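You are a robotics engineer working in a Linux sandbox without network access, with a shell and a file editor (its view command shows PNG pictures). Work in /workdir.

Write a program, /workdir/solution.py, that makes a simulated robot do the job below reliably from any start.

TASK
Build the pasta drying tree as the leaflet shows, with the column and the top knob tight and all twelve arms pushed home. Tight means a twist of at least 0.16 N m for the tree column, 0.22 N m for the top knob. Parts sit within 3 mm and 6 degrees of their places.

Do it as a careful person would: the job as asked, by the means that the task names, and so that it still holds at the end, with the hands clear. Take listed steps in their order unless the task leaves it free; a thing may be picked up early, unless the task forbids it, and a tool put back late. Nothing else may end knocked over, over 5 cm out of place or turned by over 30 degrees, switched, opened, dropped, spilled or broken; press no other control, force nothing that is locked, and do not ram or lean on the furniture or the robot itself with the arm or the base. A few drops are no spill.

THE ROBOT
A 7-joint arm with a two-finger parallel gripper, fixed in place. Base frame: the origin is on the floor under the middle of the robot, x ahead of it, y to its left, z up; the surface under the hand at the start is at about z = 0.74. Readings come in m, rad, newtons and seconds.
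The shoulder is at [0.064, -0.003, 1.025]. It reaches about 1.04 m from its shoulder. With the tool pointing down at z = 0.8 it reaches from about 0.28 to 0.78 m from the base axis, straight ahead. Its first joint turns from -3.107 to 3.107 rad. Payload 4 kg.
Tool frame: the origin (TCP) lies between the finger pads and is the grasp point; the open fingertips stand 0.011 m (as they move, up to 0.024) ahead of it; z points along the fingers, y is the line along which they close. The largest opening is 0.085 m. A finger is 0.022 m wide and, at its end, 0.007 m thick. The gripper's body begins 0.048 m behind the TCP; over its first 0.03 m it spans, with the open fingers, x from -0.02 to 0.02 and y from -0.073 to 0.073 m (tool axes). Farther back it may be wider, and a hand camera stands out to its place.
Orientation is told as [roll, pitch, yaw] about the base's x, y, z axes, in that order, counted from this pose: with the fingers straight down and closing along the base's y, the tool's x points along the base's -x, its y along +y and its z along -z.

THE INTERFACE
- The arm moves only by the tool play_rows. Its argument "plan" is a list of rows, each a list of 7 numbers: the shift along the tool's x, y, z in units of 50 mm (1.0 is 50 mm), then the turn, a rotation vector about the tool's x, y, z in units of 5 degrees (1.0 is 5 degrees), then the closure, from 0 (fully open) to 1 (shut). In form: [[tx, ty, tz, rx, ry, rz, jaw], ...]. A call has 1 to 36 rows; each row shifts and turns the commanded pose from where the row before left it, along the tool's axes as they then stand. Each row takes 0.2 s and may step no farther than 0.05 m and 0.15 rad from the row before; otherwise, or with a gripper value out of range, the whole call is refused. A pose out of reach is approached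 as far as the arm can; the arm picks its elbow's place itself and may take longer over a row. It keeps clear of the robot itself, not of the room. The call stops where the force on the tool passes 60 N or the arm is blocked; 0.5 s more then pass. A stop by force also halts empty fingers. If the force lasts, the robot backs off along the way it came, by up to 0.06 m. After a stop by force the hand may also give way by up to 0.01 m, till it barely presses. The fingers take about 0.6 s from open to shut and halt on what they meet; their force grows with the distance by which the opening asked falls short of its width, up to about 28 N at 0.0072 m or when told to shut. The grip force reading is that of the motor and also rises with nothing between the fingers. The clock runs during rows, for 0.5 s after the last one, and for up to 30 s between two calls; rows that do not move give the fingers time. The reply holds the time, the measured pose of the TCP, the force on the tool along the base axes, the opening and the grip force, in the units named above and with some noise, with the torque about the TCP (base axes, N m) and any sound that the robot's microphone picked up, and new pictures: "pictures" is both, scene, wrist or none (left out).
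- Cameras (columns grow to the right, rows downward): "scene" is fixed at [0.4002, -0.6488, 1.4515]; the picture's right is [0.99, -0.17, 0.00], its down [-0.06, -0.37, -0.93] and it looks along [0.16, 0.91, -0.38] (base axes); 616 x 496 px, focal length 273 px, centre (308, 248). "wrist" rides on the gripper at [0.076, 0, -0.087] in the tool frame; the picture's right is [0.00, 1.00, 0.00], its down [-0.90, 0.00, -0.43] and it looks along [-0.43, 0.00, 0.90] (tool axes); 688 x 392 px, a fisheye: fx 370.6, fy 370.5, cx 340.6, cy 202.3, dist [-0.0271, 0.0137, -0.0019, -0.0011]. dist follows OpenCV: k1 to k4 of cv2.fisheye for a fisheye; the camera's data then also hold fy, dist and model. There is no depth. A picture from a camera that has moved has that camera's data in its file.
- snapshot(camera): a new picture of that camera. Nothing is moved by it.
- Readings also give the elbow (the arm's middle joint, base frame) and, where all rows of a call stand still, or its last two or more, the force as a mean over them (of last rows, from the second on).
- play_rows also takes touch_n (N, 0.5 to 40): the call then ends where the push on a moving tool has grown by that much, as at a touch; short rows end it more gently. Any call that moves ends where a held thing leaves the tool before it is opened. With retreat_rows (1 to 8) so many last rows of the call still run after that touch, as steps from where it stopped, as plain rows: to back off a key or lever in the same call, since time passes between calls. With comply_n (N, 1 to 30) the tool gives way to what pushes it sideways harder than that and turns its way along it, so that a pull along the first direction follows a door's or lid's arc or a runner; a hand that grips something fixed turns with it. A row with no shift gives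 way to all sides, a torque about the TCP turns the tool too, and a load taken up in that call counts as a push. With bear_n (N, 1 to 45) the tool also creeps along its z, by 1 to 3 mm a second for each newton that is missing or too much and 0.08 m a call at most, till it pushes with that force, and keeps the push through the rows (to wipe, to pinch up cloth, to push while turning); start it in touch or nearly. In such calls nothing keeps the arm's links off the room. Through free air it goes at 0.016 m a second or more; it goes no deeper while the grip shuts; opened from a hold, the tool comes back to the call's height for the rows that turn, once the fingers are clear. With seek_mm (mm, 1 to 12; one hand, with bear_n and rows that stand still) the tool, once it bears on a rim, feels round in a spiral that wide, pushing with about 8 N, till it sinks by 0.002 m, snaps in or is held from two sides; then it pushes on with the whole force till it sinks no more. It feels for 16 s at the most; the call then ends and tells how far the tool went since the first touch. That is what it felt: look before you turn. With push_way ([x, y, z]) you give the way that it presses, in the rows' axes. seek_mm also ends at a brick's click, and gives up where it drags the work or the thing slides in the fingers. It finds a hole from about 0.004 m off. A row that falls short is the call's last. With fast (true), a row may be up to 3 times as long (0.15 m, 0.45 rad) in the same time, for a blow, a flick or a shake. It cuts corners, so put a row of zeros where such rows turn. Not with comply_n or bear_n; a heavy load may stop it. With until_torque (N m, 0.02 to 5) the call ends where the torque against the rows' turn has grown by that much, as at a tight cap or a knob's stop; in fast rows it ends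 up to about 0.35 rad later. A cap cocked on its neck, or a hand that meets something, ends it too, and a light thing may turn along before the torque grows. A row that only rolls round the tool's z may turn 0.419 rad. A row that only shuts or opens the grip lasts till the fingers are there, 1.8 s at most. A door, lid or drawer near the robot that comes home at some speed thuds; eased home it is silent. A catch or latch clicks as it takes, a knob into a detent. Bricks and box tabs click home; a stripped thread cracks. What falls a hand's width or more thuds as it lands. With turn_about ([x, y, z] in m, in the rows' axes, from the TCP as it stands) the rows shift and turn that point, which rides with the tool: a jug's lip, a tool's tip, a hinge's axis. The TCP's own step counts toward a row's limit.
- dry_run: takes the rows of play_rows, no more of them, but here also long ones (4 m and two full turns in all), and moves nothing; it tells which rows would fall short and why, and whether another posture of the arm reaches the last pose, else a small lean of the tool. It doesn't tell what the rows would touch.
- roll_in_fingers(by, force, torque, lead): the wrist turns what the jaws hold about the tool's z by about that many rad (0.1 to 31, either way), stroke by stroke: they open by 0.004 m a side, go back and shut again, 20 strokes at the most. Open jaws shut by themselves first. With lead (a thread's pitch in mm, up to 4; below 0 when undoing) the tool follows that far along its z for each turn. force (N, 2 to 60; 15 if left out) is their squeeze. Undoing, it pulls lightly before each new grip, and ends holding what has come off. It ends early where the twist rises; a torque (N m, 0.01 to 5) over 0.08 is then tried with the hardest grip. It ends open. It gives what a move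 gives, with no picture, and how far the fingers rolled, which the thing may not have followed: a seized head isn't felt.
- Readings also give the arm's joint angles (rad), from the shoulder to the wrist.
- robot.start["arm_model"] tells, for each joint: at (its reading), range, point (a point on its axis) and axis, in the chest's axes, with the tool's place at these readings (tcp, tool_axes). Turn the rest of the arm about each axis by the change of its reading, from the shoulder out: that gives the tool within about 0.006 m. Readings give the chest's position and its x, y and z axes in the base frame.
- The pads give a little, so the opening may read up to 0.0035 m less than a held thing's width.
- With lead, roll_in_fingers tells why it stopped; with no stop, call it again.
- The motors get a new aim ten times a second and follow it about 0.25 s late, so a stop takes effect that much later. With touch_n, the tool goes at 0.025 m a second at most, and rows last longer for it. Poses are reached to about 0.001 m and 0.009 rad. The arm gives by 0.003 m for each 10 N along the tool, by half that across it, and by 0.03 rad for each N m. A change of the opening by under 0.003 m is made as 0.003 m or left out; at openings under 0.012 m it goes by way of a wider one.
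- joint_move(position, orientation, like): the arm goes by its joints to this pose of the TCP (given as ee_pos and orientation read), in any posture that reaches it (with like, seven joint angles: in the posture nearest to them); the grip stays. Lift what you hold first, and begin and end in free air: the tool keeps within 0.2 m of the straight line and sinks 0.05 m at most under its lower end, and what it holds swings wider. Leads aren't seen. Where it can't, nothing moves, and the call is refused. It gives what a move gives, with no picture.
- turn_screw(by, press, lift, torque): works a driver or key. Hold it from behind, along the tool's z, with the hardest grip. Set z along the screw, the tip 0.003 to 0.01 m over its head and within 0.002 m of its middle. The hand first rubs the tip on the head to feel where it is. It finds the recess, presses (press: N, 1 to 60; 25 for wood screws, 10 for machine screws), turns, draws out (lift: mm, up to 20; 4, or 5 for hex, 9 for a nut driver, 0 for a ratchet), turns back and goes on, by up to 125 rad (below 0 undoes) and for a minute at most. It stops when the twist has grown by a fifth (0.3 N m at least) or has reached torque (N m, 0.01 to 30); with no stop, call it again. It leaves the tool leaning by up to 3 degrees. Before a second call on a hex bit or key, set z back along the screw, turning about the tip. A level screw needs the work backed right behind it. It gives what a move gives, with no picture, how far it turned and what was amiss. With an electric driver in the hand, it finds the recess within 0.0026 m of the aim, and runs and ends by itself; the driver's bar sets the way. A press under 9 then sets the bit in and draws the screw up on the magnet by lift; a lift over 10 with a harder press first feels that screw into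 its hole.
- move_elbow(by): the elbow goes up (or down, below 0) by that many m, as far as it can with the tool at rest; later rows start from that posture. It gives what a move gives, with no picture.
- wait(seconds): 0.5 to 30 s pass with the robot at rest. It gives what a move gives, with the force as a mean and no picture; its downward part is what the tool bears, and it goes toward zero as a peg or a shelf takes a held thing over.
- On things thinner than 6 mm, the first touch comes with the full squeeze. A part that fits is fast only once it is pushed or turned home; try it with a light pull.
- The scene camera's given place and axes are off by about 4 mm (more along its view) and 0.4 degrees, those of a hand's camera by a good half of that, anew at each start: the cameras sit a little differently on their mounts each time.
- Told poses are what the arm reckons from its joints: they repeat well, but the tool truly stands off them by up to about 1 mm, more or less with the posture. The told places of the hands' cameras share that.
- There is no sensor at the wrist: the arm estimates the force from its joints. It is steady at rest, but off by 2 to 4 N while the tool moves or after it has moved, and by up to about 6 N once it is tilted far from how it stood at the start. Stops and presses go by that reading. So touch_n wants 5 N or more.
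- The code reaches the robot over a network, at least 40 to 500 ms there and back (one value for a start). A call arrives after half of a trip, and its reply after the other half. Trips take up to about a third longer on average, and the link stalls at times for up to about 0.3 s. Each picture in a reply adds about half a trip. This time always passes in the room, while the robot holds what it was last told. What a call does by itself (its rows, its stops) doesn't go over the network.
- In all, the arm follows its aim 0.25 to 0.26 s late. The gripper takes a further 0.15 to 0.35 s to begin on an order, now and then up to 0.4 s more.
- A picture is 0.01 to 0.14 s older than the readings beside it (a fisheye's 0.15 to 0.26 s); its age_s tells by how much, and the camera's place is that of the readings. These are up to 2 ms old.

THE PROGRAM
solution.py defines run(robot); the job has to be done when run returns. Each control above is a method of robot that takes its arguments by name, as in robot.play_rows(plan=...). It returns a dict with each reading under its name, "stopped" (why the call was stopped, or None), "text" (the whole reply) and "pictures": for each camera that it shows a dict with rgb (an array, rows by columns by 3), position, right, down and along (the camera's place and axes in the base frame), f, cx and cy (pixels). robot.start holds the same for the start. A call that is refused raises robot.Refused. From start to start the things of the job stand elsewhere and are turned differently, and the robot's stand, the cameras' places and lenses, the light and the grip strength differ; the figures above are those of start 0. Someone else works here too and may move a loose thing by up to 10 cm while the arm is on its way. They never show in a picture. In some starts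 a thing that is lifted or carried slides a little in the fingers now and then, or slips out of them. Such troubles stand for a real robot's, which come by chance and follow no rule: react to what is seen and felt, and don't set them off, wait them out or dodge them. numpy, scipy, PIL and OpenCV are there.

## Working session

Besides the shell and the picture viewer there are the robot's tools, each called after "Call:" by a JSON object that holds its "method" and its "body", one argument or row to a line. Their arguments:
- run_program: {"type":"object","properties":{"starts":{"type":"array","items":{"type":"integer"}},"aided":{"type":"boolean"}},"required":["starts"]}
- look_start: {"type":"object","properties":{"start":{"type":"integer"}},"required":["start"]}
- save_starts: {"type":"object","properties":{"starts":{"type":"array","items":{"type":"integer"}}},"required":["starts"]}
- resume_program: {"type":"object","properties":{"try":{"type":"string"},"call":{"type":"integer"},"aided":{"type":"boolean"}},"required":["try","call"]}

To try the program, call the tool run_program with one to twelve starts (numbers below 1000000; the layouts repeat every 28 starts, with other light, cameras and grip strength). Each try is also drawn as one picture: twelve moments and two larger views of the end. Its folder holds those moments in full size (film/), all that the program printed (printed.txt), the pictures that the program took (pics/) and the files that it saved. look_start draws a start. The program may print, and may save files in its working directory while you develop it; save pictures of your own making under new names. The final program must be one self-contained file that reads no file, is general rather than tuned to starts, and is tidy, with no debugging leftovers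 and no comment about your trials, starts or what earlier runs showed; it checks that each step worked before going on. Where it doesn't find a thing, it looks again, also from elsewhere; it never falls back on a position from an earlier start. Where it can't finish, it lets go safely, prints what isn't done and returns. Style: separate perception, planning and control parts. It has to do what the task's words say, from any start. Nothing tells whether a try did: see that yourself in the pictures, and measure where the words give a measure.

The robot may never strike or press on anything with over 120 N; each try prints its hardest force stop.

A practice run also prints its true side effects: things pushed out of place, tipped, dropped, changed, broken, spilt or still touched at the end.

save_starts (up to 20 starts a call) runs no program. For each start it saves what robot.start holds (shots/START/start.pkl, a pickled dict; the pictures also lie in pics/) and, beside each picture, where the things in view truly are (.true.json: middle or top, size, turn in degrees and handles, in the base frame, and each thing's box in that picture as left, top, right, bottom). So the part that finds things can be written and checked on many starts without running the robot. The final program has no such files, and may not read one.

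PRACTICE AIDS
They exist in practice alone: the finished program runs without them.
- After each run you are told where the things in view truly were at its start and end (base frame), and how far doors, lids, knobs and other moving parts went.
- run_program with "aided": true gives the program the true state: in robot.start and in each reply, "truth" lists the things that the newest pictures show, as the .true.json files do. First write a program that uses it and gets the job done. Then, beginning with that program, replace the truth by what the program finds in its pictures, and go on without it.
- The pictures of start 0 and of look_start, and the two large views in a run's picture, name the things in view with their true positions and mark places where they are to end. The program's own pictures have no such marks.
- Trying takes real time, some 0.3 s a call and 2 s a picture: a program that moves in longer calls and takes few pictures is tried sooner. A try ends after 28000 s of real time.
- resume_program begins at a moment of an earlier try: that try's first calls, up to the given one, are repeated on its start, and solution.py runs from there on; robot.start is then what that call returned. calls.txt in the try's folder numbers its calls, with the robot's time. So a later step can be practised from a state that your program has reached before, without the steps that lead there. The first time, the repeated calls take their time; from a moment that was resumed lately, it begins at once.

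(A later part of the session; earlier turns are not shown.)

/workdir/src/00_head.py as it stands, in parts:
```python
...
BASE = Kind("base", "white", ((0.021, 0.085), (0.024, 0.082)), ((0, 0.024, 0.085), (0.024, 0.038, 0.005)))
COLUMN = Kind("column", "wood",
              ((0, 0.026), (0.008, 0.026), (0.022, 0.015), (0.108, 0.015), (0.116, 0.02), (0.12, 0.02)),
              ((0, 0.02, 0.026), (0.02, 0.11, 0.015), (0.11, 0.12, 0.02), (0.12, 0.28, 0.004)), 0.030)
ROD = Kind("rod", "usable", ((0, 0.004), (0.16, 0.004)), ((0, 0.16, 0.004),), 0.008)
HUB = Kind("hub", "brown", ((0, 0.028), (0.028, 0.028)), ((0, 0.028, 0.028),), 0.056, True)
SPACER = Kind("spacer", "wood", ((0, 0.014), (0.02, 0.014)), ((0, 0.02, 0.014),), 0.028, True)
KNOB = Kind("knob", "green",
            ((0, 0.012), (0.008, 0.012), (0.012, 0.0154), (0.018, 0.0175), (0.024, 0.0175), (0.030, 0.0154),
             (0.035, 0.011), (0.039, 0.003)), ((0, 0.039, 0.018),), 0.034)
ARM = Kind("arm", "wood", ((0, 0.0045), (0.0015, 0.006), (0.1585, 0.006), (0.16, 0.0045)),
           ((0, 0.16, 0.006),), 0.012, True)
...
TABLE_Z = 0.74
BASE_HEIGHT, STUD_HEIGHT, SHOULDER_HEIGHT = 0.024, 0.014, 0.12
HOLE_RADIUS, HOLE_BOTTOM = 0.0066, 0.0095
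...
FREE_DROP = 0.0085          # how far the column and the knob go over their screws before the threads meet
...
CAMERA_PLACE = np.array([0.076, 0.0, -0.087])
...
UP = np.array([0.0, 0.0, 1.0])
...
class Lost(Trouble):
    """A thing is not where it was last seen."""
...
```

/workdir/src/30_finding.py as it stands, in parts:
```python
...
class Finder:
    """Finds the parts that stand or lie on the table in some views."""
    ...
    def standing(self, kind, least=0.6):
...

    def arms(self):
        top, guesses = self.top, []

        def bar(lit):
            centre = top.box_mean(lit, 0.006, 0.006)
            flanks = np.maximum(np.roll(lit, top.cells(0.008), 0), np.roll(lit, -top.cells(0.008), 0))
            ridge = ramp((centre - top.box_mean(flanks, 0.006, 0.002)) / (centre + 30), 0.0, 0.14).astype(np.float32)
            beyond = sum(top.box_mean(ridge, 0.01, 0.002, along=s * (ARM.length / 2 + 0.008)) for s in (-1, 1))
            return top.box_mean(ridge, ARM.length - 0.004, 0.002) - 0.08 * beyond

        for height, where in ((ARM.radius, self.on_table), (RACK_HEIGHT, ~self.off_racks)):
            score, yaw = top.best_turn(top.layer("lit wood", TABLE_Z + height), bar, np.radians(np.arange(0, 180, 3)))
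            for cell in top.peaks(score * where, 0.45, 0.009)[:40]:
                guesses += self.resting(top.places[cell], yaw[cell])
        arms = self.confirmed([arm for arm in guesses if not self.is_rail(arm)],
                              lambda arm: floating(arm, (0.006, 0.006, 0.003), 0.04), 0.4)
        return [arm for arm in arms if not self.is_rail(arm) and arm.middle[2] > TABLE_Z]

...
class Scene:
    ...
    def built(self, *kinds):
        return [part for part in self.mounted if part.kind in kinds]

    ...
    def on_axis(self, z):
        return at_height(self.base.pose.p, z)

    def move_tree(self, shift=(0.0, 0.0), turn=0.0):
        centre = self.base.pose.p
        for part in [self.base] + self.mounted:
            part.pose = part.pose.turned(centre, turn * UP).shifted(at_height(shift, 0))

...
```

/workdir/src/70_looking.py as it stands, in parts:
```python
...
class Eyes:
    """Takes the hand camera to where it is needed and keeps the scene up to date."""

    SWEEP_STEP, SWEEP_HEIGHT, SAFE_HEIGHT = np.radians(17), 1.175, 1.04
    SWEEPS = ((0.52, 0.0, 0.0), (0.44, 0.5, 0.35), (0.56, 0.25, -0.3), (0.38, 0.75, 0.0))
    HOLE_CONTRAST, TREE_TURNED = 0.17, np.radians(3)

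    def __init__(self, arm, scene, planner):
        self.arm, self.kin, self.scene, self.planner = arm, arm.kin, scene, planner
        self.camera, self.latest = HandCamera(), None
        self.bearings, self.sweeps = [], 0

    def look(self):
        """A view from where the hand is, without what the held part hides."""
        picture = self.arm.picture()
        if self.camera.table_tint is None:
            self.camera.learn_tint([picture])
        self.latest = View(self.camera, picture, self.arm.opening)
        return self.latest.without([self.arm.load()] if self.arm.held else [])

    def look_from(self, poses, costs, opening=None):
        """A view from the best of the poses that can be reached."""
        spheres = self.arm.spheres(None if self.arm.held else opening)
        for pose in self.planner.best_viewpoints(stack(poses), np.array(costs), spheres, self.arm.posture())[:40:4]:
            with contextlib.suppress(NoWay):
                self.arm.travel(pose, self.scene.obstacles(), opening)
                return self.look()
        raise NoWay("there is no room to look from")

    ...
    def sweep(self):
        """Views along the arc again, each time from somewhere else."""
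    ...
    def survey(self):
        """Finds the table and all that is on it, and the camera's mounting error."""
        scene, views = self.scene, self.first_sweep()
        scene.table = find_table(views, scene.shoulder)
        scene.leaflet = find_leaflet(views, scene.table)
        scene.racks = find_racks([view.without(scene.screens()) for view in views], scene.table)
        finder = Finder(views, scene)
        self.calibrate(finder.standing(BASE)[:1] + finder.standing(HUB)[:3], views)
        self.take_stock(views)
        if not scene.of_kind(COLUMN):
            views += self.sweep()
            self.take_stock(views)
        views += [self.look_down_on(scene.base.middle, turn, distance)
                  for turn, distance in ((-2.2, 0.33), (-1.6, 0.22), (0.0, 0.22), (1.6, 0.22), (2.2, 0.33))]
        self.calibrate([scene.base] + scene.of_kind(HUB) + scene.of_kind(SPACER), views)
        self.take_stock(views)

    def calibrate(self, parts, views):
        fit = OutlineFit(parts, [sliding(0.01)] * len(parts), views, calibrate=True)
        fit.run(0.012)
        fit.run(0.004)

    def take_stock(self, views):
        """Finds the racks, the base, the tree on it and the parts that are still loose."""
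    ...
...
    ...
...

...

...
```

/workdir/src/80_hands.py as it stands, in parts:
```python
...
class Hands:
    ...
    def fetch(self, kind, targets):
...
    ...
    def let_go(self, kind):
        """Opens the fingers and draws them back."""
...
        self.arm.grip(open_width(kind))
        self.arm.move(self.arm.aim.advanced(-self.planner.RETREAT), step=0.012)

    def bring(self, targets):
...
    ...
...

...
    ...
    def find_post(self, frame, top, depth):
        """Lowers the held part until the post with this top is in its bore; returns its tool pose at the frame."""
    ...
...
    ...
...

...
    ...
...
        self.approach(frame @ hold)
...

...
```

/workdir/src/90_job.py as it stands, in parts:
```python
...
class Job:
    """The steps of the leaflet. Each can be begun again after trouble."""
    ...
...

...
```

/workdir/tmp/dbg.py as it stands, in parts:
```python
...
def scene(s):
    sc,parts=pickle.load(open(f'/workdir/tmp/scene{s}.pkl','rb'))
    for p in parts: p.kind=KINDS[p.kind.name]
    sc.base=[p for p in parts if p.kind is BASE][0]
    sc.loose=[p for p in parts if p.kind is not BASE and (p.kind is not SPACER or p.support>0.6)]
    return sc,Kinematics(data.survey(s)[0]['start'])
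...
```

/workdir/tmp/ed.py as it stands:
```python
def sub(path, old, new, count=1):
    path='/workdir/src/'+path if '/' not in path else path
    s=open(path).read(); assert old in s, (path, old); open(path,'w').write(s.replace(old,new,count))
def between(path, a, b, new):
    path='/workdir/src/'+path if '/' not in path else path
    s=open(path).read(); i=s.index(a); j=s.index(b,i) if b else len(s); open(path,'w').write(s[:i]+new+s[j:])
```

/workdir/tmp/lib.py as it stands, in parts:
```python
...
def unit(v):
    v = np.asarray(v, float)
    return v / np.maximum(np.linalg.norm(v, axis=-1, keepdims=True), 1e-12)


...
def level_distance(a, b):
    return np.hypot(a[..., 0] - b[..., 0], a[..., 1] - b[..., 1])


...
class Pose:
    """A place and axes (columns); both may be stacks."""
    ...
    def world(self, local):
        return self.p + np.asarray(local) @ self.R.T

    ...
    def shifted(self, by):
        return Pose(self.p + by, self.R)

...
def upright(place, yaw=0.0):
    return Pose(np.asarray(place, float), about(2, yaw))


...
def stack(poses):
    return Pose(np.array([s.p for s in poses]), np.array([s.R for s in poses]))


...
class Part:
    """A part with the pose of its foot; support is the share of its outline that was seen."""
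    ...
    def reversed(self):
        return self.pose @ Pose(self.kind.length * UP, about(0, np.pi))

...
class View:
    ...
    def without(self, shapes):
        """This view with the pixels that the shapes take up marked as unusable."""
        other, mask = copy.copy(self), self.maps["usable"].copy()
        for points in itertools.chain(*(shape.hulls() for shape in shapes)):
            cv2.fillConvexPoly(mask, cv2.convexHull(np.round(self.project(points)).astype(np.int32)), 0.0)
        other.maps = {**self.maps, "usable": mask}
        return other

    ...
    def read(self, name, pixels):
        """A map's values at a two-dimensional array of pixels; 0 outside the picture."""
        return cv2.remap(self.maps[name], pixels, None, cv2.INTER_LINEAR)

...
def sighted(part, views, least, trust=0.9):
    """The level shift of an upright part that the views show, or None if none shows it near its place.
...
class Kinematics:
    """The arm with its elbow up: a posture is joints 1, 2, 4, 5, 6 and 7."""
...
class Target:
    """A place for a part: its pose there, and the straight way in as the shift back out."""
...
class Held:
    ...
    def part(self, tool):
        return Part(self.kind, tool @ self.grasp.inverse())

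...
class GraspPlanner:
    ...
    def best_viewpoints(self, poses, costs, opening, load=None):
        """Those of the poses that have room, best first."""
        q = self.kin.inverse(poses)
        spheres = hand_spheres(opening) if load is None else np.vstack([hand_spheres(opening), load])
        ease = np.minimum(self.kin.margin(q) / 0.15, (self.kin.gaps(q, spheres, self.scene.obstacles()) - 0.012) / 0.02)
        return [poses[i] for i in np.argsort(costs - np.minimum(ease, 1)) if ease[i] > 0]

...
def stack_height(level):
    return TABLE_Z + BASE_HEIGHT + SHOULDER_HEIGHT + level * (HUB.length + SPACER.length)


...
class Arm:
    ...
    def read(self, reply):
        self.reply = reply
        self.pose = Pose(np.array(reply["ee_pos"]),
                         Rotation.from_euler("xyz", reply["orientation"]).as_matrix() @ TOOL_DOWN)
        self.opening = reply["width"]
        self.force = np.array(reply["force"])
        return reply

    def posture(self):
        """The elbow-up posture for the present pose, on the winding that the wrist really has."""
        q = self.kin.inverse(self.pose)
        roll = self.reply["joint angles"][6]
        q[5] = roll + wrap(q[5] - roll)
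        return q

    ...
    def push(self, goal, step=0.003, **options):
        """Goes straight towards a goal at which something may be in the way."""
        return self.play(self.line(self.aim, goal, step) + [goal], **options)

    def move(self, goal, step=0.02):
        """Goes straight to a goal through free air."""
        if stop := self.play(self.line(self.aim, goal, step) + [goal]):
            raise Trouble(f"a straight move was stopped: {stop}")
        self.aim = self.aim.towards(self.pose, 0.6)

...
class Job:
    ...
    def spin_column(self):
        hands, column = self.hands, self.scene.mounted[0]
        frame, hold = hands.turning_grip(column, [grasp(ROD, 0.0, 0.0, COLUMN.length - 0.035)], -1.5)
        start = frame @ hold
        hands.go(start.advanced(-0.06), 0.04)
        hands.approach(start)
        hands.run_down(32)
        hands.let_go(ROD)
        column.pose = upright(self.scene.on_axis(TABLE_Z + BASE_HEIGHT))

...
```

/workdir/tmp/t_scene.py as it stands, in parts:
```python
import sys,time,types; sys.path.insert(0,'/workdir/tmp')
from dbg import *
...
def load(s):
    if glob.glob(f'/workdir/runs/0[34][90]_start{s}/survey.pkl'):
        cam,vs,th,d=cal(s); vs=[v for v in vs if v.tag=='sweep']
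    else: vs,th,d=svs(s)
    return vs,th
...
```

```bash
        turn, contrast = hole_yaw(hub, views)
        trace("   yaw", np.degrees(turn), contrast, np.degrees(bearing(hub.pose.R[:, 0]) + turn) % 90)
        return turn if contrast > self.HOLE_CONTRAST else None

    def check_held(self):
        """Takes the pose of the part in the hand from the latest view."""
        arm, expected = self.arm, self.arm.load()
        found = seen_in_hand(expected, arm.pose, self.latest)
        trace("held", found.kind.name, support(expected, [self.latest]), found.support, "foot",
              expected.pose.local(found.pose.p) @ expected.pose.R.T @ arm.pose.R * 1e3, "tip",
              np.degrees(turn_vector(found.pose.R @ expected.pose.R.T) @ arm.pose.R[:, 1]), arm.opening * 1e3)
        if found.support > 0.33:
            arm.held = Held(found.kind, found.pose.inverse() @ arm.pose)
        elif found.kind is ARM or not arm.grips(found.kind):
            raise BadGrip(f"the {found.kind.name} has shifted in the fingers")

    # ---- the tree

    def track(self, part, view, least=0.45):
        """Shifts the tree to where the view shows this part of it; returns whether it was near its place."""
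        shift = sighted(part, [view.without(self.scene.built(ARM))], least, 0.7)
        if shift is not None:
            self.scene.move_tree(shift)
        return shift is not None and np.linalg.norm(shift) < 0.0025

    def trunk(self):
        """What is known to stand on the axis of the tree, as one part."""
        parts = [part for part in self.scene.built(COLUMN, HUB, SPACER) if part.support]
        return stacked(parts) if parts else self.scene.base

    def check_tree(self):
        """Looks from two sides for where the tree stands, for its last part and for the holes of its hubs.

        Returns whether the holes of all hubs were seen.
        """
        scene, hubs, last = self.scene, self.scene.built(HUB), self.scene.built(COLUMN, HUB, SPACER, KNOB)[-1]
        point = scene.on_axis(min(last.pose.p[2], stack_height(1)) + 0.014 + 0.04 * (last.kind is COLUMN))
        views = [self.look_at(point, bearing(self.arm.pose.world(CAMERA_PLACE) - point), 1.0, 0.21)]
        views.append(self.look_at(point, bearing(views[0].pose.p - point) - np.copysign(1.3, self.arm.posture()[5]),
                                  1.0, 0.21))
        views = [view.without(scene.built(ARM)) for view in views]
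        shift = sighted(self.trunk(), views, 0.5)
        if shift is None:
            raise Lost("the tree is no longer where it was seen")
        scene.move_tree(shift)
        trace("tree", shift * 1e3, scene.base.pose.p)
        if not last.support:
            last.support = float(sighted(last, views, 0.33) is not None)
            scene.mounted = [part for part in scene.mounted if part is not last or last.support]
        turns = {hub: turn for hub in scene.built(HUB) if (turn := self.hole_turn(hub, views)) is not None}
        self.turn_hubs(turns)
        return len(turns) == len(hubs)

    def turn_hubs(self, turns):
        """Takes over measured turns of hubs; hubs that the knob locks can only turn with the whole tree."""
        common = np.median(list(turns.values())) if turns and self.scene.built(KNOB) else 0.0
        common *= abs(common) > self.TREE_TURNED
        self.scene.move_tree(turn=common)
        for hub, turn in turns.items():
            hub.pose = hub.pose @ spin(turn - common)

    def confirm(self, part):
        """Checks that a part that was put on the axis of the tree is there."""
        if not part.support:
            view = self.look()
            part.support = float(sighted(part, [view], 0.4) is not None)
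            if not part.support or not self.track(self.trunk(), view):
                self.check_tree()
        if not part.support:
            raise Lost(f"the {part.kind.name} is not on the tree")

    def measure_hole(self, hub, way):
        """Looks past the held arm at the hole that faces this way; returns its pose as it is seen."""
        aims = list(itertools.product((0.55, 0.35), (-0.3, 0.3)))
        self.look_at(hub.middle + HUB.radius * way, bearing(way), 0.92, 0.22, np.pi / 4, aims)
        self.check_held()
        view = self.latest.without([self.arm.load(), *self.scene.built(ARM)])
        if not self.track(self.trunk(), view):
            self.check_tree()
        offset = hole_offset(hub, max(hole_poses(hub.pose), key=lambda hole: hole.axis @ way).axis, view)
        if offset is None:
            self.check_tree()
        turn, rise = offset or (0.0, 0.0)
        self.turn_hubs({hub: turn})
        return max(self.scene.free_holes(hub), key=lambda hole: hole.axis @ way).shifted(rise * UP)

    def hanging_in(self, hole, views):
        """The arm that the views show in this hole, or None."""
        core = self.scene.built(HUB, SPACER, KNOB)
        arm = seen_in_hole(hole, [view.without(core) for view in views])
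        trace("   hanging", arm.support, self.scene.protrusion(arm) * 1e3, np.degrees(np.arcsin(-arm.pose.axis[2])),
              np.degrees(wrap(bearing(arm.pose.axis) - bearing(hole.axis))))
        return arm if arm.support > 0.3 else None

    def inspect_arms(self):
        """Looks down on all four sides of the tree and takes the arms as they are seen in their holes."""
        scene, hubs = self.scene, self.scene.built(HUB)
        views = [self.look_down_on(hole.advanced(0.11).p, wrap(self.arm.posture()[5]), 0.27)
                 for hole in hole_poses(hubs[1].pose)]
        shift = sighted(self.trunk(), [view.without(scene.built(ARM, KNOB)) for view in views], 0.4)
        if shift is not None:
            scene.move_tree(shift)
        arms = [self.hanging_in(hole, views) for hub in hubs for hole in hole_poses(hub.pose)]
        scene.mounted = scene.built(COLUMN, HUB, SPACER, KNOB) + [arm for arm in arms if arm]


E
cat > src/80_hands.py <<'E'
# ======================================================================================
# Control: handling the parts
# ======================================================================================

class Hands:
    """Picks parts up, fits them and lets them go."""

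    def __init__(self, arm, eyes):
        self.arm, self.eyes, self.scene, self.planner = arm, eyes, eyes.scene, eyes.planner

    def go(self, pose, opening=None):
        self.arm.travel(pose, self.scene.obstacles(), opening)

    # ---- taking and leaving

    def fetch(self, kind, targets):
        """Sees to it that a part of this kind is held with a grasp that suits one of the targets."""
        arm, planner = self.arm, self.planner
        if arm.held and arm.held.kind is kind and planner.placings(arm.held, targets, arm.posture()):
            return
        if arm.held:
            self.put_aside()
        placing = planner.placing_table(kind, targets)
        if placing.max() <= 0:
            raise NoWay(f"the place of the {kind.name} cannot be reached")
        for _ in range(2):
            if pick := planner.next_pick(kind, placing, arm.posture()):
                self.pick_up(self.examined(pick))
                return
            places = planner.free_places(kind, arm.pose.p)[::4]
            if not (pick := planner.next_pick(kind, planner.placing_table(kind, places), arm.posture())):
                break
            self.pick_up(self.examined(pick))
            self.put_aside()
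        raise Lost(f"no {kind.name} is seen where it can be picked up")

    def examined(self, pick):
        """Goes to the start of the pick and corrects it by close views of the part."""
        kind, views = pick.part.kind, []
        start = pick.tool.advanced(-self.planner.BACK_OFF)
        trace("pick", kind.name, pick.score, "lean", np.arccos(-pick.grasp.axis[2]), pick.grasp.p * 1e3)
        if not pick.part.standing:
            options = list(itertools.product((-0.09, 0.09, -0.06, 0.06, 0.0), (0.02, 0.07, 0.14)))
            poses = [start.shifted(aside * start.R[:, 1] + rise * UP) for aside, rise in options]
            costs = [3 * rise - 6 * abs(aside) for aside, rise in options]
            views.append(self.eyes.look_from(poses, costs, open_width(kind)))
        elif kind is HUB and start.R[2, 0] > 0:
            views.append(self.eyes.look_at(pick.part.middle, bearing(start.R[:, 0]), 0.9, 0.18))
        self.go(start, open_width(kind))
        views.append(self.eyes.look())
        pick = pick.following(self.eyes.refit(pick.part, views))
        if self.planner.pick_ease(pick.part, stack([pick.tool]))[0] < -0.7:
            raise Trouble(f"there is no room for the fingers at the {kind.name}")
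        if kind is HUB:
            pick = pick.spun(self.eyes.hole_turn(Part(HUB, pick.frame), views) or 0.0)
        return pick

    def pick_up(self, pick):
        part = pick.part
        try:
            self.take_hold(part.kind, pick.frame, pick.grasp)
        except Lost:
            self.scene.misses.append(part.middle)
            raise
        self.scene.loose.remove(part)
        self.arm.move(self.arm.aim.shifted(self.planner.LIFT * UP), step=0.012)

    def approach(self, pose):
        """Brings the open fingers round a part, the last stretch ready to stop at a touch."""
        self.arm.move(pose.advanced(-0.03))
        if self.arm.push(pose, step=0.005, touch_n=9) and self.arm.pose.gap(pose)[0] > 0.003:
            self.arm.move(pose.advanced(-0.05))
            raise Lost("the fingers met something on their way to a part")

    def close_on(self, kind):
        self.arm.grip(0)
        if not self.arm.grips(kind):
            width = self.arm.opening
            self.let_go(kind)
            raise Lost(f"the fingers closed to {1000 * width:.0f} mm and not on the {kind.name}")

    def take_hold(self, kind, frame, hold):
        """Grasps a part with this pose, so that it can be carried."""
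        self.approach(frame @ hold)
        self.close_on(kind)
        error = (frame @ hold).inverse() @ self.arm.pose
        self.arm.held = Held(kind, hold @ Pose(error.p * (1, 0, 1), about(1, turn_vector(error.R)[1])))

    def let_go(self, kind):
        """Opens the fingers and draws them back."""
        self.arm.held = None
        self.arm.grip(open_width(kind))
        self.arm.move(self.arm.aim.advanced(-self.planner.RETREAT), step=0.012)

    def bring(self, targets):
        """Carries the held part to the way in of one of the targets; returns the part's pose at that target."""
        held = self.arm.held
        for target, frame in self.planner.placings(held, targets, self.arm.posture())[:6]:
            with contextlib.suppress(NoWay):
                self.go((frame @ held.grasp).shifted(target.way_out))
                return frame
        raise BadGrip(f"the {held.kind.name} cannot be brought to its place as it is held")

    def put_aside(self):
        """Sets the held part down on a free spot of the table."""
        arm, held = self.arm, self.arm.held
        frame = self.bring(self.planner.free_places(held.kind, arm.pose.p))
        arm.move((frame @ held.grasp).shifted(0.03 * UP), step=0.012)
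        arm.push((frame @ held.grasp).shifted(-(SET_DOWN_GAP + 0.003) * UP), step=0.004, touch_n=6)
        arm.push(arm.pose.shifted(0.002 * UP))
        self.scene.loose.append(Part(held.kind, frame.shifted(-SET_DOWN_GAP * UP), 1.0))
        self.let_go(held.kind)

    # ---- the parts on the axis of the tree

    def foot_height(self):
        return self.arm.load().pose.p[2]

    def hover(self, target, post):
        """Brings the held part over the post, which has to be seen there; returns the part's pose at the target."""
        scene = self.scene
        for _ in range(3):
            self.bring([replace(target, pose=Pose(scene.on_axis(target.pose.p[2]), target.pose.R))])
            view, before = self.eyes.look(), self.arm.pose
            self.eyes.check_held()
            standing = Part(post.kind, upright(scene.on_axis(post.pose.p[2])))
            if not self.eyes.track(standing, view.without(scene.built(HUB, SPACER))):
                if not scene.mounted:
                    raise Lost("the base is no longer where it was seen")
                self.eyes.check_tree()
            return self.bring([replace(target, pose=Pose(scene.on_axis(target.pose.p[2]), target.pose.R))])

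    def find_post(self, frame, top, depth):
        """Lowers the held part until the post with this top is in its bore; returns its tool pose at the frame."""
        arm = self.arm
        across = unit(at_height(arm.pose.R[:, 1], 0))
        for offset in search_offsets(0.0018 * np.cross(UP, across), 0.0018 * across, 25):
            seated = (frame @ arm.held.grasp).shifted(offset)
            above = seated.shifted((top + 0.005 - frame.p[2]) * UP)
            arm.move(above)
            arm.push(above.shifted(-(0.005 + depth) * UP), step=0.003, touch_n=6)
            trace("peck", offset * 1e3, (self.foot_height() - top) * 1e3, arm.force)
            if self.foot_height() < top - 0.0045:
                return seated
            arm.move(above)
        arm.move(above.shifted(0.02 * UP))
        raise Lost(f"the {arm.held.kind.name} does not go on its post")

    def leave_on(self, frame, rest, top):
        """Lets the held part go where it has come to rest at this height, or lifts it off if nothing bears it."""
        arm, kind = self.arm, self.arm.held.kind
        trace("rest", (self.foot_height() - rest) * 1e3, arm.force)
        if self.foot_height() < rest - 0.004:
            arm.move(arm.pose.shifted((top + 0.025 - self.foot_height()) * UP))
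            raise Lost(f"there is nothing under the {kind.name}")
        arm.push(arm.pose.shifted(0.0012 * UP))
        self.scene.mounted.append(Part(kind, Pose(at_height(frame.p, rest), frame.R)))
        self.let_go(kind)

    def set_on_screw(self, kind, seat, post, top):
        """Fetches the column or the knob and sets it on the screw with this top."""
        target = Target(upright(self.scene.on_axis(seat)), (top + 0.025 - seat) * UP)
        self.fetch(kind, [target])
        frame = self.hover(target, post)
        self.find_post(frame, top, FREE_DROP + 0.005)
        self.leave_on(frame, top - FREE_DROP, top)

    def slide_on(self, kind, seat, rod, yaw=None):
        """Fetches a hub or spacer, puts it over the rod and lowers it onto the stack."""
        top = rod.reversed().p[2]
        target = Target(upright(self.scene.on_axis(seat), yaw or 0.0), (top + 0.025 - seat) * UP, kind is HUB)
        self.fetch(kind, [target])
        frame = self.hover(target, rod)
        seated = self.find_post(frame, top, 0.012)
        try:
            for _ in range(3):
                self.arm.push(seated.shifted(-0.006 * UP), step=0.005, touch_n=8)
                if self.foot_height() < seat + 0.006:
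                    break
        except Lost:
            self.scene.mounted.append(Part(kind, frame))
            self.let_go(kind)
        else:
            self.leave_on(frame, seat, top)

    def reach_round(self, part, holds, turn):
        """Brings the open fingers round a mounted part for turning it; earlier holds are preferred."""
        frame, hold = self.planner.mounted_grip(
            part, stack(holds), 0.1 * np.arange(len(holds)), self.arm.posture(), turn)
        self.go((frame @ hold).advanced(-self.planner.RETREAT), max(open_width(part.kind), 0.04))
        self.approach(frame @ hold)
        return frame, hold

    def turn_hub(self, hub, turn):
        """Turns a hub that sits on the rod."""
        holds = [grasp(HUB, lean, -0.005, level, high)
                 for lean, level in ((1.4, 0.013), (1.2, 0.01), (1.0, 0.007), (0.8, 0.004)) for high in (False, True)]
        frame, hold = self.reach_round(hub, holds, turn)
        self.close_on(HUB)
        self.arm.play([frame @ spin(angle) @ hold for angle in np.linspace(0, turn, int(abs(turn) / 0.06) + 2)[1:]])
        hub.pose = hub.pose @ spin(turn)
        self.let_go(HUB)

    def spin_down(self, part, hold, kind, most):
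        """Rolls a part down its thread by something of this kind at its top, until the twist rises or by most."""
        self.reach_round(part, [hold], -1.5)
        rolled, stopped = 0.0, False
        while rolled < most - 2 and not stopped:
            self.arm.keep_elbow_up(0.05)
            angle, stopped = self.arm.roll(min(most - rolled, 12.0), THREAD_PITCH)
            trace("rolled", angle, stopped, self.arm.pose.p)
            rolled += max(angle, 1.0)
        self.let_go(kind)

    def tighten(self, part, holds, torque, stroke):
        """Turns a part slowly, grip after grip; returns whether twice in a row a short turn met the torque."""
        arm, firm = self.arm, 0
        frame, hold = self.reach_round(part, holds, -stroke)
        for count in itertools.count():
            self.close_on(part.kind)
            stop = arm.play([frame @ spin(-angle) @ hold for angle in np.arange(0.04, stroke, 0.04)], until_torque=torque)
            turned = -turn_vector(arm.pose.R @ (frame @ hold).R.T)[2]
            trace("tighten", turned, stop, arm.reply["ft_torque"], arm.force)
            met = bool(stop) and stop != FELL_SHORT
            firm = firm + 1 if met and turned < 0.35 else 0
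            if firm == 2 or count >= (9 if met else 3):
                self.let_go(part.kind)
                return firm == 2
            arm.grip(open_width(part.kind))
            arm.play([frame @ spin(-angle) @ hold for angle in np.linspace(turned, 0, int(abs(turned) / 0.1) + 2)[1:]])

    # ---- the arms

    def plug_in(self, hub):
        """Fetches an arm and pushes it home in a free hole of the hub."""
        arm, scene = self.arm, self.scene
        self.fetch(ARM, [hole_target(hole) for hole in scene.free_holes(hub)])
        options = self.planner.placings(arm.held, [hole_target(hole) for hole in scene.free_holes(hub)], arm.posture())
        if not options:
            raise BadGrip("the arm cannot be brought to a hole as it is held")
        hole = self.eyes.measure_hole(hub, options[0][0].pose.axis)
        frame = self.bring([hole_target(hole)])
        with contextlib.suppress(Lost):
            if not Insertion(arm, frame).from_outside():
                raise Trouble("the arm does not go into its hole")
        self.release_in(hole)

    def release_in(self, hole):
        """Lets an arm go in a hole, and looks whether it is there."""
        scene = self.scene
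        scene.mounted.append(hanging(hole))
        self.let_go(ARM)
        if seen := self.eyes.hanging_in(hole, [self.eyes.look()]):
            scene.mounted[-1] = seen
        else:
            self.eyes.inspect_arms()
            if not any(part.distance(hole.advanced(0.04).p) < 0.004 for part in scene.built(ARM)):
                raise Lost("the arm is not in its hole")

    def push_home(self, part):
        """Takes hold of an arm that stands out of its hole and pushes it to the bottom."""
        holes = [hole for hub in self.scene.built(HUB) for hole in hole_poses(hub.pose)]
        hole = min(holes, key=lambda hole: part.distance(hole.advanced(0.03).p))
        frame, hold = self.planner.mounted_grip(part, *grasp_choices(ARM), self.arm.posture())
        self.go((frame @ hold).advanced(-self.planner.RETREAT), open_width(ARM))
        self.take_hold(ARM, frame, hold)
        out = max(self.scene.protrusion(part), 0.0)
        self.scene.mounted.remove(part)
        with contextlib.suppress(Lost):
            Insertion(self.arm, frame.advanced(-out)).from_inside()
        self.release_in(hole)


class Insertion:
    """Pushes the held arm into a hole by feel; frame is its pose at the bottom. Depths count from there outwards."""

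    OUTSIDE, ENTERED, NEARLY, PRESSED, FORCED = 0.0225, 0.014, 0.0025, -0.0025, -0.0065
    MISS, JAM, BOTTOM = 2.6, 3.2, 3.0

    def __init__(self, arm, frame):
        self.arm, self.way, self.home = arm, frame.axis, frame @ arm.held.grasp
        self.free = arm.force

    def press(self, depth, step=0.002):
        """Aims the tip at this depth; returns with what force it is held back."""
        self.arm.push(self.home.shifted(depth * self.way), step)
        force = self.arm.force - self.free
        trace("   press", depth * 1e3, "at", (self.arm.pose.p - self.home.p) @ self.way * 1e3, "F",
              np.array([force @ self.way, force @ np.cross(UP, self.way), force[2]]))
        return force @ self.way

    def give_way(self):
        """Follows the sideways force, which would wedge the arm in the hole."""
        force = self.arm.force - self.free
        aside = force - (force @ self.way) * self.way
        self.home = self.home.shifted(0.0004 * max(np.linalg.norm(aside) - 1.5, 0) * unit(aside))

    def from_outside(self):
        """Feels for the hole and pushes on to its bottom; returns whether it got there, else it draws out."""
        first = self.home
        for offset in search_offsets(0.0018 * UP, 0.0018 * np.cross(UP, self.way), 13):
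            self.home = first.shifted(offset)
            self.press(self.OUTSIDE, 0.006)
            self.free = self.arm.force
            trace("probe", offset * 1e3)
            if self.press(self.ENTERED) < self.MISS and self.from_inside():
                return True
            self.press(self.OUTSIDE, 0.005)
        self.press(0.035, 0.006)
        return False

    def from_inside(self):
        """Pushes on to the bottom; returns whether that was felt."""
        self.give_way()
        nearly = self.press(self.NEARLY, 0.004)
        if nearly > self.JAM:
            return False
        self.give_way()
        if self.press(self.PRESSED) - nearly < self.BOTTOM:
            forced = self.press(self.FORCED)
            back = self.press(self.NEARLY + 0.001)
            if forced - back < 0.8 * self.BOTTOM or back > self.JAM:
                return False
            self.press(self.PRESSED - (0.003 if forced < 8 else 0.001))
        self.press((self.arm.pose.p - self.home.p) @ self.way - 0.001)
        return True


E
cat > src/90_job.py <<'E'
# ======================================================================================
# The job
# ======================================================================================

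class Job:
    """The steps of the leaflet. Each can be begun again after trouble."""

    LEVELS = ("bottom", "middle", "top")
    ATTEMPTS, YAW_TOLERANCE, PROTRUSION = 7, np.radians(3), 0.0022
    TORQUE_MARGIN = 1.35

    def __init__(self, robot):
        self.arm = Arm(robot)
        self.scene = Scene(self.arm.kin.shoulder)
        self.planner = GraspPlanner(self.arm.kin, self.scene)
        self.eyes = Eyes(self.arm, self.scene, self.planner)
        self.hands = Hands(self.arm, self.eyes)
        self.left = list(self.steps())

    def steps(self):
        yield "looking over the table", self.eyes.survey
        yield "setting the column on its stud", self.set_column
        yield "screwing the column tight", self.screw_column
        for level, name in enumerate(self.LEVELS):
            yield f"fitting the {name} hub", functools.partial(self.fit_hub, level)
            yield f"fitting the {name} spacer", functools.partial(self.fit_spacer, level)
        yield "staggering the hubs", self.stagger_hubs
        yield "setting the knob on the rod", self.set_knob
        yield "screwing the knob tight", self.screw_knob
        for (level, name), count in itertools.product(enumerate(self.LEVELS), range(1, 5)):
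            yield f"fitting arm {count} of the {name} hub", functools.partial(self.fit_arms, level, count)
        yield "checking that all arms are home", self.check_arms

    def work(self):
        """Does the steps in their order, up to one that keeps failing."""
        while self.left and self.persist(*self.left[0]):
            del self.left[0]

    def persist(self, name, step):
        trace("STEP", name)
        trouble = None
        for attempt in range(self.ATTEMPTS):
            try:
                if trouble and self.scene.base:
                    self.recover(trouble, thorough=attempt > 1 and attempt % 2 == 0)
                step()
                return True
            except Trouble as error:
                trouble = error
                print(f"Trouble while {name}: {trouble}.")
                trace("TROUBLE", trouble)
        return False

    def recover(self, trouble, thorough):
        """Looks over the table again if something is not in its place, and gives up a bad grip."""
        if thorough or isinstance(trouble, Lost):
            self.eyes.take_stock(self.eyes.sweep())
        if self.arm.held and (thorough or isinstance(trouble, BadGrip)):
            self.hands.put_aside()

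    def stand_clear(self):
        """Puts down what is still held and takes the hand up and away from the tree."""
        arm = self.arm
        with contextlib.suppress(Trouble):
            if arm.held:
                self.hands.put_aside()
        with contextlib.suppress(Trouble):
            if self.scene.base and arm.pose.p[2] < stack_height(3) + 0.07:
                self.eyes.look_down_on(self.scene.on_axis(stack_height(3)), wrap(arm.posture()[5]), 0.25)

    def rod(self):
        return Part(ROD, upright(self.scene.on_axis(stack_height(0))))

    def set_column(self):
        seat = TABLE_Z + BASE_HEIGHT
        if not self.scene.built(COLUMN):
            self.hands.set_on_screw(COLUMN, seat, self.scene.base, seat + STUD_HEIGHT)
        self.eyes.confirm(self.scene.built(COLUMN)[0])

    def screw_column(self):
        holds = [grasp(COLUMN, lean, -0.009, 0.07) for lean in (0.85, 0.7, 1.1)]
        self.screw_tight(self.scene.built(COLUMN)[0], TABLE_Z + BASE_HEIGHT, COLUMN_TORQUE + 0.06,
                         grasp(ROD, 0.0, 0.0, COLUMN.length - 0.037), ROD, holds, 0.9)

    def screw_tight(self, part, seat, torque, top_hold, top, holds, stroke):
        """Spins a part down by its top, which is of the kind top, and tightens it with one of the holds."""
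        for _ in range(4):
            turns_left = (part.pose.p[2] - seat) / THREAD_PITCH
            self.hands.spin_down(part, top_hold, top, 2 * np.pi * turns_left + 8)
            part.pose = upright(self.scene.on_axis(seat))
            if self.hands.tighten(part, holds, self.TORQUE_MARGIN * torque, stroke):
                self.eyes.check_tree()
                return
        raise Trouble(f"the {part.kind.name} does not get tight")

    def fit_hub(self, level):
        hubs = self.scene.built(HUB)
        if len(hubs) == level:
            yaw = bearing(hubs[-1].pose.R[:, 0]) + HUB_STAGGER if hubs else self.planner.first_hub_yaw()
            self.hands.slide_on(HUB, stack_height(level), self.rod(), yaw)
        hub = self.scene.built(HUB)[level]
        self.eyes.confirm(hub)
        if (turn := self.eyes.hole_turn(hub, [self.eyes.latest])) is not None:
            self.eyes.turn_hubs({hub: turn})

    def fit_spacer(self, level):
        if len(self.scene.built(SPACER)) == level:
            self.hands.slide_on(SPACER, stack_height(level) + HUB.length, self.rod())
        self.eyes.confirm(self.scene.built(SPACER)[level])

    def stagger_hubs(self):
        """Turns the upper hubs until each stands 30 degrees on from the one below."""
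        hubs = self.scene.built(HUB)
        for _ in range(6):
            if not self.eyes.check_tree():
                raise Trouble("the holes of a hub are not seen")
            yaws = np.array([bearing(hub.pose.R[:, 0]) for hub in hubs])
            errors = wrap(yaws - yaws[0] - HUB_STAGGER * np.arange(3), np.pi / 2)
            if np.ptp(errors) < self.YAW_TOLERANCE:
                return
            wrong = 1 if abs(errors[1]) > self.YAW_TOLERANCE / 2 else 2
            self.hands.turn_hub(hubs[wrong], -errors[wrong])
        raise Trouble("the hubs do not stay staggered")

    def set_knob(self):
        if not self.scene.built(KNOB):
            self.hands.set_on_screw(KNOB, stack_height(3), self.rod(), self.rod().reversed().p[2])
        self.eyes.confirm(self.scene.built(KNOB)[0])

    def screw_knob(self):
        hold = grasp(KNOB, 0.0, 0.0, KNOB_CENTRE - 0.012)
        self.screw_tight(self.scene.built(KNOB)[0], stack_height(3), KNOB_TORQUE, hold, KNOB, [hold], 1.4)

    def fit_arms(self, level, count):
        hub = self.scene.built(HUB)[level]
        while len(self.scene.arms_of(hub)) < count:
            self.hands.plug_in(hub)
            for _ in range(2):
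                if self.scene.protrusion(self.scene.mounted[-1]) > 2 * self.PROTRUSION:
                    self.hands.push_home(self.scene.mounted[-1])

    def check_arms(self):
        """Looks at all arms; fits those that are missing and pushes home those that stand out."""
        scene = self.scene
        for _ in range(3):
            self.eyes.inspect_arms()
            standing_out = [arm for arm in scene.built(ARM) if scene.protrusion(arm) > self.PROTRUSION]
            if len(scene.built(ARM)) == KIT[ARM] and not standing_out:
                return
            for arm in standing_out:
                self.hands.push_home(arm)
            for level in range(3):
                self.fit_arms(level, 4)
        raise Trouble("not all arms stay home")


def run(robot):
    job = Job(robot)
    try:
        job.work()
    finally:
        job.stand_clear()
        print("Not done: " + "; ".join(name for name, _ in job.left) + "." if job.left else "The tree is built.")
E
```

```text
(no output)
```

```bash
cd /workdir && python3 - <<'E'
import sys; sys.path.insert(0,'/workdir/tmp')
from ed import *
between('70_looking.py','    def track(self','    def trunk(self)','''    def track(self, part, view):
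        """Shifts the tree to where the view shows this part of it; returns how far, infinite if it is not seen."""
        shift = sighted(part, [view.without(self.scene.built(ARM))], 0.45, 0.7)
        if shift is None:
            return np.inf
        self.scene.move_tree(shift)
        return np.linalg.norm(shift)

''')
sub('70_looking.py','if not part.support or not self.track(self.trunk(), view):','if not part.support or self.track(self.trunk(), view) > self.TREE_MOVED:')
sub('70_looking.py','        if not self.track(self.trunk(), view):','        if self.track(self.trunk(), view) > self.TREE_MOVED:')
sub('70_looking.py','HOLE_CONTRAST, TREE_TURNED = 0.17, np.radians(3)','HOLE_CONTRAST, TREE_MOVED, TREE_TURNED = 0.17, 0.0025, np.radians(3)')
sub('70_looking.py','''    def measure_hole(self''','''    def sight_post(self, post):
        """Looks past the held part at the base or the rod below; returns whether the hand had to go elsewhere."""
        view = self.look()
        self.check_held()
        moved = self.track(post, view.without(self.scene.built(HUB, SPACER)))
        if post.kind is BASE and moved == np.inf:
            raise Lost("the base is no longer where it was seen")
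        if post.kind is BASE or moved <= self.TREE_MOVED:
            return False
        self.check_tree()
        return True

    def measure_hole(self''')
sub('70_looking.py','''        for pose in self.planner.best_viewpoints(stack(poses), np.array(costs), spheres, self.arm.posture())[:40:4]:
''','''        poses = self.planner.best_viewpoints(stack(poses), np.array(costs), spheres, self.arm.posture())
        for pose in poses[:2] + poses[3:40:8]:
''')
between('70_looking.py','''        finder = Finder(views, scene)
        self.calibrate(''','''        views += [self.look_down_on''','''        finder = Finder(views, scene)
        bases = finder.standing(BASE)
        if not (bases and finder.standing(COLUMN)):
            views += self.sweep()
        self.calibrate(bases[:1] + finder.standing(HUB)[:3], views)
        self.take_stock(views)
''')
between('80_hands.py','    def hover(self','    def find_post(','''    def hover(self, target, post):
        """Brings the held part over the post, which has to be seen there; returns the part's pose at the target."""
        def centred(pose):
            return Pose(self.scene.on_axis(pose.p[2]), pose.R)

        frame = self.bring([target])
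        if self.eyes.sight_post(post):
            frame = self.bring([replace(target, pose=centred(target.pose))])
        return centred(frame)

''')
between('80_hands.py','    def leave_on(self','    def reach_round(','''    def lower(self, seated, rest):
        """Lowers the held part along its post until something bears it at about this height."""
        for _ in range(3):
            self.arm.push(seated.shifted(-0.007 * UP), step=0.005, touch_n=8)
            if self.foot_height() < rest + 0.006:
                break

    def mount(self, kind, post, rest, yaw=0.0):
        """Fetches a part and leaves it on the post, with its foot at the height rest."""
        arm, top = self.arm, post.pose.p[2] + post.kind.length
        target = Target(upright(self.scene.on_axis(rest), yaw), (top + 0.025 - rest) * UP, kind is HUB)
        self.fetch(kind, [target])
        frame = target.pose
        try:
            frame = self.hover(target, post)
            seated = self.find_post(frame, top, min(0.015, top - rest + 0.0065))
            if top - rest > FREE_DROP + 0.001:
                self.lower(seated, rest)
            trace("rest", (self.foot_height() - rest) * 1e3, arm.force)
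            if self.foot_height() < rest - 0.0045:
                arm.move(arm.pose.shifted((top + 0.025 - self.foot_height()) * UP))
                raise Lost(f"there is nothing under the {kind.name}")
            arm.push(arm.pose.shifted(0.0012 * UP))
        except Lost:
            if arm.held or level_distance(arm.pose.p, frame.p) > 0.05:
                raise
        self.scene.mounted.append(Part(kind, frame))
        self.let_go(kind)

''')
sub('90_job.py','''        seat = TABLE_Z + BASE_HEIGHT
        if not self.scene.built(COLUMN):
            self.hands.set_on_screw(COLUMN, seat, self.scene.base, seat + STUD_HEIGHT)
''','''        if not self.scene.built(COLUMN):
            self.hands.mount(COLUMN, self.scene.base, TABLE_Z + BASE.length - FREE_DROP)
''')
sub('90_job.py','self.hands.slide_on(HUB, stack_height(level), self.rod(), yaw)','self.hands.mount(HUB, self.rod(), stack_height(level), yaw)')
sub('90_job.py','self.hands.slide_on(SPACER, stack_height(level) + HUB.length, self.rod())','self.hands.mount(SPACER, self.rod(), stack_height(level) + HUB.length)')
sub('90_job.py','self.hands.set_on_screw(KNOB, stack_height(3), self.rod(), self.rod().reversed().p[2])','self.hands.mount(KNOB, self.rod(), stack_height(0) + ROD.length - FREE_DROP)')
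sub('90_job.py','COLUMN.length - 0.037','COLUMN.length - 0.035')
sub('80_hands.py','elif kind is HUB and start.R[2, 0] > 0:','elif kind is HUB and unit(start.world(CAMERA_PLACE) - pick.part.middle)[2] > 0.75:')
sub('00_head.py','BASE_HEIGHT, STUD_HEIGHT, SHOULDER_HEIGHT = 0.024, 0.014, 0.12','BASE_HEIGHT, SHOULDER_HEIGHT = 0.024, 0.12')
sub('30_finding.py','''    def arms(self):''','''    def all_of(self, kind, wanted):
        return self.arms() if kind is ARM else self.standing(kind)

    def arms(self):''')
E
cat > exp/trace.py <<'E'


import os, pickle, io, sys, time as _time
np.set_printoptions(precision=4, suppress=True, linewidth=250)
_S = dict(robot=None, calls=0, time=0, truth=None, job=None, cpu=0.0, last=None)
class _P(pickle.Pickler):
    def persistent_id(s, o):
        if isinstance(o, type) and globals().get(o.__name__) is o and o.__module__ == Pose.__module__: return ('c', o.__name__)
        if isinstance(o, Kind) and globals().get(o.name.upper()) is o: return ('c', o.name.upper())
def _state():
    j = _S['job']
    if j is None: return None
    b = io.BytesIO(); e = j.eyes
    _P(b).dump(dict(scene=e.scene, camera=e.camera, kin=e.kin, bearings=e.bearings, held=e.arm.held, aim=e.arm.aim, closure=e.arm.closure, left=len(j.left), sweeps=e.sweeps))
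    return b.getvalue()
def trace(*a):
    def f(v):
        if isinstance(v, (float, np.floating)): return f"{v:.2f}"
        if isinstance(v, np.ndarray): return str(np.round(v, 4 if np.abs(v).max() < 1.3 and a[0] in ('refit', 'tree', 'rolled') else 1))
        return str(v)[:600]
    with open('trace.txt', 'a') as o: o.write(f"[{_S['calls']} {_S['time']:.0f}s c{_S['cpu']:.0f}] " + ' '.join(map(f, a)) + '\n')
    if a[0] in ('STEP', 'TROUBLE'):
        with open('states.pkl', 'ab') as o: pickle.dump((_S['calls'], str(a[1]), _state()), o)
class _Spy:
    def __init__(s, r): s.r = r; s.start = r.start; s.Refused = r.Refused
    def __getattr__(s, n):
        def call(**k):
            before = _state() if k.get('pictures') else None
            if _S['last'] is not None: _S['cpu'] += _time.process_time() - _S['last']
            r = getattr(s.r, n)(**k); _S['calls'] += 1; _S['time'] = r['time']
            odd = [l.split(';')[0] for l in r['text'].split('\n') if l.split(':')[0] not in ('time','ee_pos','orientation','force','ft_torque','width','grip_force','joint angles','elbow','chest position','chest axes','truth','mean force','joints allow a turn about the tool\'s z of') and not l.startswith('picture') and l.strip() and not (n == 'roll_in_fingers' and l.split(':')[0] in ('fingers rolled', 'strokes')) and not (n == 'move_elbow' and l.startswith('out of reach')) and 'torque grew' not in l and 'changed by as much' not in l]
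            if odd: trace('   !', n, ' | '.join(odd))
            with open('calls.pkl', 'ab') as o:
                pickle.dump(dict(n=n, i=_S['calls'], k={a: b for a, b in k.items() if a != 'plan'}, rows=len(k.get('plan', ())), r={a: b for a, b in r.items() if a != 'pictures'}, state=before, pic={a: b for a, b in r['pictures']['wrist'].items() if a != 'rgb'} if r.get('pictures') else None), o)
            _S['last'] = _time.process_time()
            return r
        return call
_init = Job.__init__
def _new(self, robot):
    st = None
    if '_RESUME' in globals():
        import base64, zlib
        class _U(pickle.Unpickler):
            def persistent_load(s, pid): return globals()[pid[1]]
        st = _U(io.BytesIO(zlib.decompress(base64.b64decode(_RESUME)))).load()
        Kinematics.__init__ = lambda k, start: k.__dict__.update(st['kin'].__dict__)
    _init(self, robot); _S['job'] = self
    if st:
        self.scene.__dict__.update(st['scene'].__dict__)
        self.eyes.camera, self.eyes.bearings, self.eyes.sweeps = st['camera'], st['bearings'], st['sweeps']
        self.arm.held, self.arm.aim, self.arm.closure = st['held'], st['aim'], st['closure']
        self.left = self.left[-st['left']:][:_STEPS]; _S['calls'] = _CALL
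Job.__init__ = _new
_run = run
def run(robot):
    _run(_Spy(robot))
E
cat > tmp/mkresume.py <<'E'
import sys,pickle,glob,base64,zlib
d=sorted(glob.glob(f'/workdir/runs/{sys.argv[1]}*'))[0]; call=int(sys.argv[2]); out=[]
with open(d+'/states.pkl','rb') as h:
    try:
        while True: out.append(pickle.load(h))
    except EOFError: pass
c,name,b=[o for o in out if o[0]==call][0]
print('resume at',c,name,file=sys.stderr)
print(f"\n_RESUME={base64.b64encode(zlib.compress(b))!r}\n_CALL={call}\n_STEPS={int(sys.argv[3]) if len(sys.argv)>3 else 99}\n")
E
cat > build.sh <<'E'
#!/bin/bash
# usage: build.sh [debug|final|resume RUN CALL [STEPS] [exp.py]|experiment.py]
cd /workdir
case "$1" in
 final) cat src/[0-9]*.py | python3 tmp/strip.py > solution.py;;
 debug|"") cat src/[0-9]*.py exp/trace.py > solution.py;;
 resume) (cat src/[0-9]*.py $5; python3 tmp/mkresume.py $2 $3 $4; cat exp/trace.py) > solution.py;;
 *) cat src/[0-9]*.py "$@" exp/trace.py > solution.py;;
esac
python3 -c "import ast;ast.parse(open('/workdir/solution.py').read())"
(cat src/[0-9]*.py; echo; echo "def trace(*a): print(*[np.round(v,4) if isinstance(v,(float,np.ndarray)) else v for v in a])") > tmp/lib.py
E
./build.sh; python3 -m pyflakes tmp/lib.py 2>&1 | head; python3 tmp/t_scene.py "range(14)"
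```

```text
python3.13: No module named pyflakes
0 4s 12s racks 2 16 [1.3 0.8 1.1]  b1:98 c1:94 h3:100,100,98 s3:95,91,91 k1:100 a12:71,68,67
1 4s 13s racks 2 16 [0.9 1.1 0.7]  b1:88 c1:95 h3:100,98,89 s3:98,97,96 k1:100 a12:85,84,81
2 3s 9s racks 2 16 [1.  1.4 1.3]  b1:93 c1:88 h3:99,98,98 s3:95,93,91 k1:99 a12:82,81,79
3 3s 12s racks 2 16 [0.8 0.8 1. ]  b1:98 c1:93 h3:100,100,99 s3:94,91,87 k1:100 a13:78,73,68,49
4 3s 15s racks 2 16 [1.6 0.9 1.6]  b1:96 c1:95 h3:100,100,100 s3:94,94,87 k1:100 a12:71,68,68
5 3s 8s racks 2 16 [0.5 0.9 0.6]  b1:91 c1:86 h3:100,100,99 s3:96,95,92 k1:100 a12:77,67,63
6 3s 9s racks 2 16 [1.5 1.5 0.9]  b1:92 c1:91 h3:100,100,98 s3:95,93,92 k1:100 a13:79,74,54,47
7 2s 8s racks 2 16 [1.2 0.5 1.4]  b1:97 c1:96 h3:100,100,98 s3:93,92,89 k1:100 a12:78,69,51
     MISS drying arm [0.387, 0.431, 0.75] [-23.   3.   1.]
8 3s 12s racks 2 16 [0.5 0.6 1. ]  b1:95 c1:98 h3:100,99,98 s3:93,92,91 k1:99 a13:68,67,64,52
9 3s 8s racks 2 16 [1.6 1.1 0.6]  b1:98 c1:96 h3:98,98,81 s3:95,94,94 k1:100 a13:90,76,73,63
10 3s 11s racks 2 16 [0.5 0.7 1.1]  b1:99 c1:94 h3:100,99,99 s3:97,89,88 k1:100 a12:67,62,60
11 3s 13s racks 2 16 [1.2 1.2 0.8]  b1:100 c1:96 h3:99,98,97 s3:97,93,91 k1:99 a12:77,74,71
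12 3s 11s racks 2 16 [0.7 0.4 1.2]  b1:98 c1:97 h3:100,99,94 s3:96,94,91 k1:93 a12:77,76,69
13 3s 10s racks 2 16 [0.6 0.3 0.9]  b1:98 c1:100 h3:99,99,98 s3:93,91,89 k1:100 a13:76,75,71,45
```

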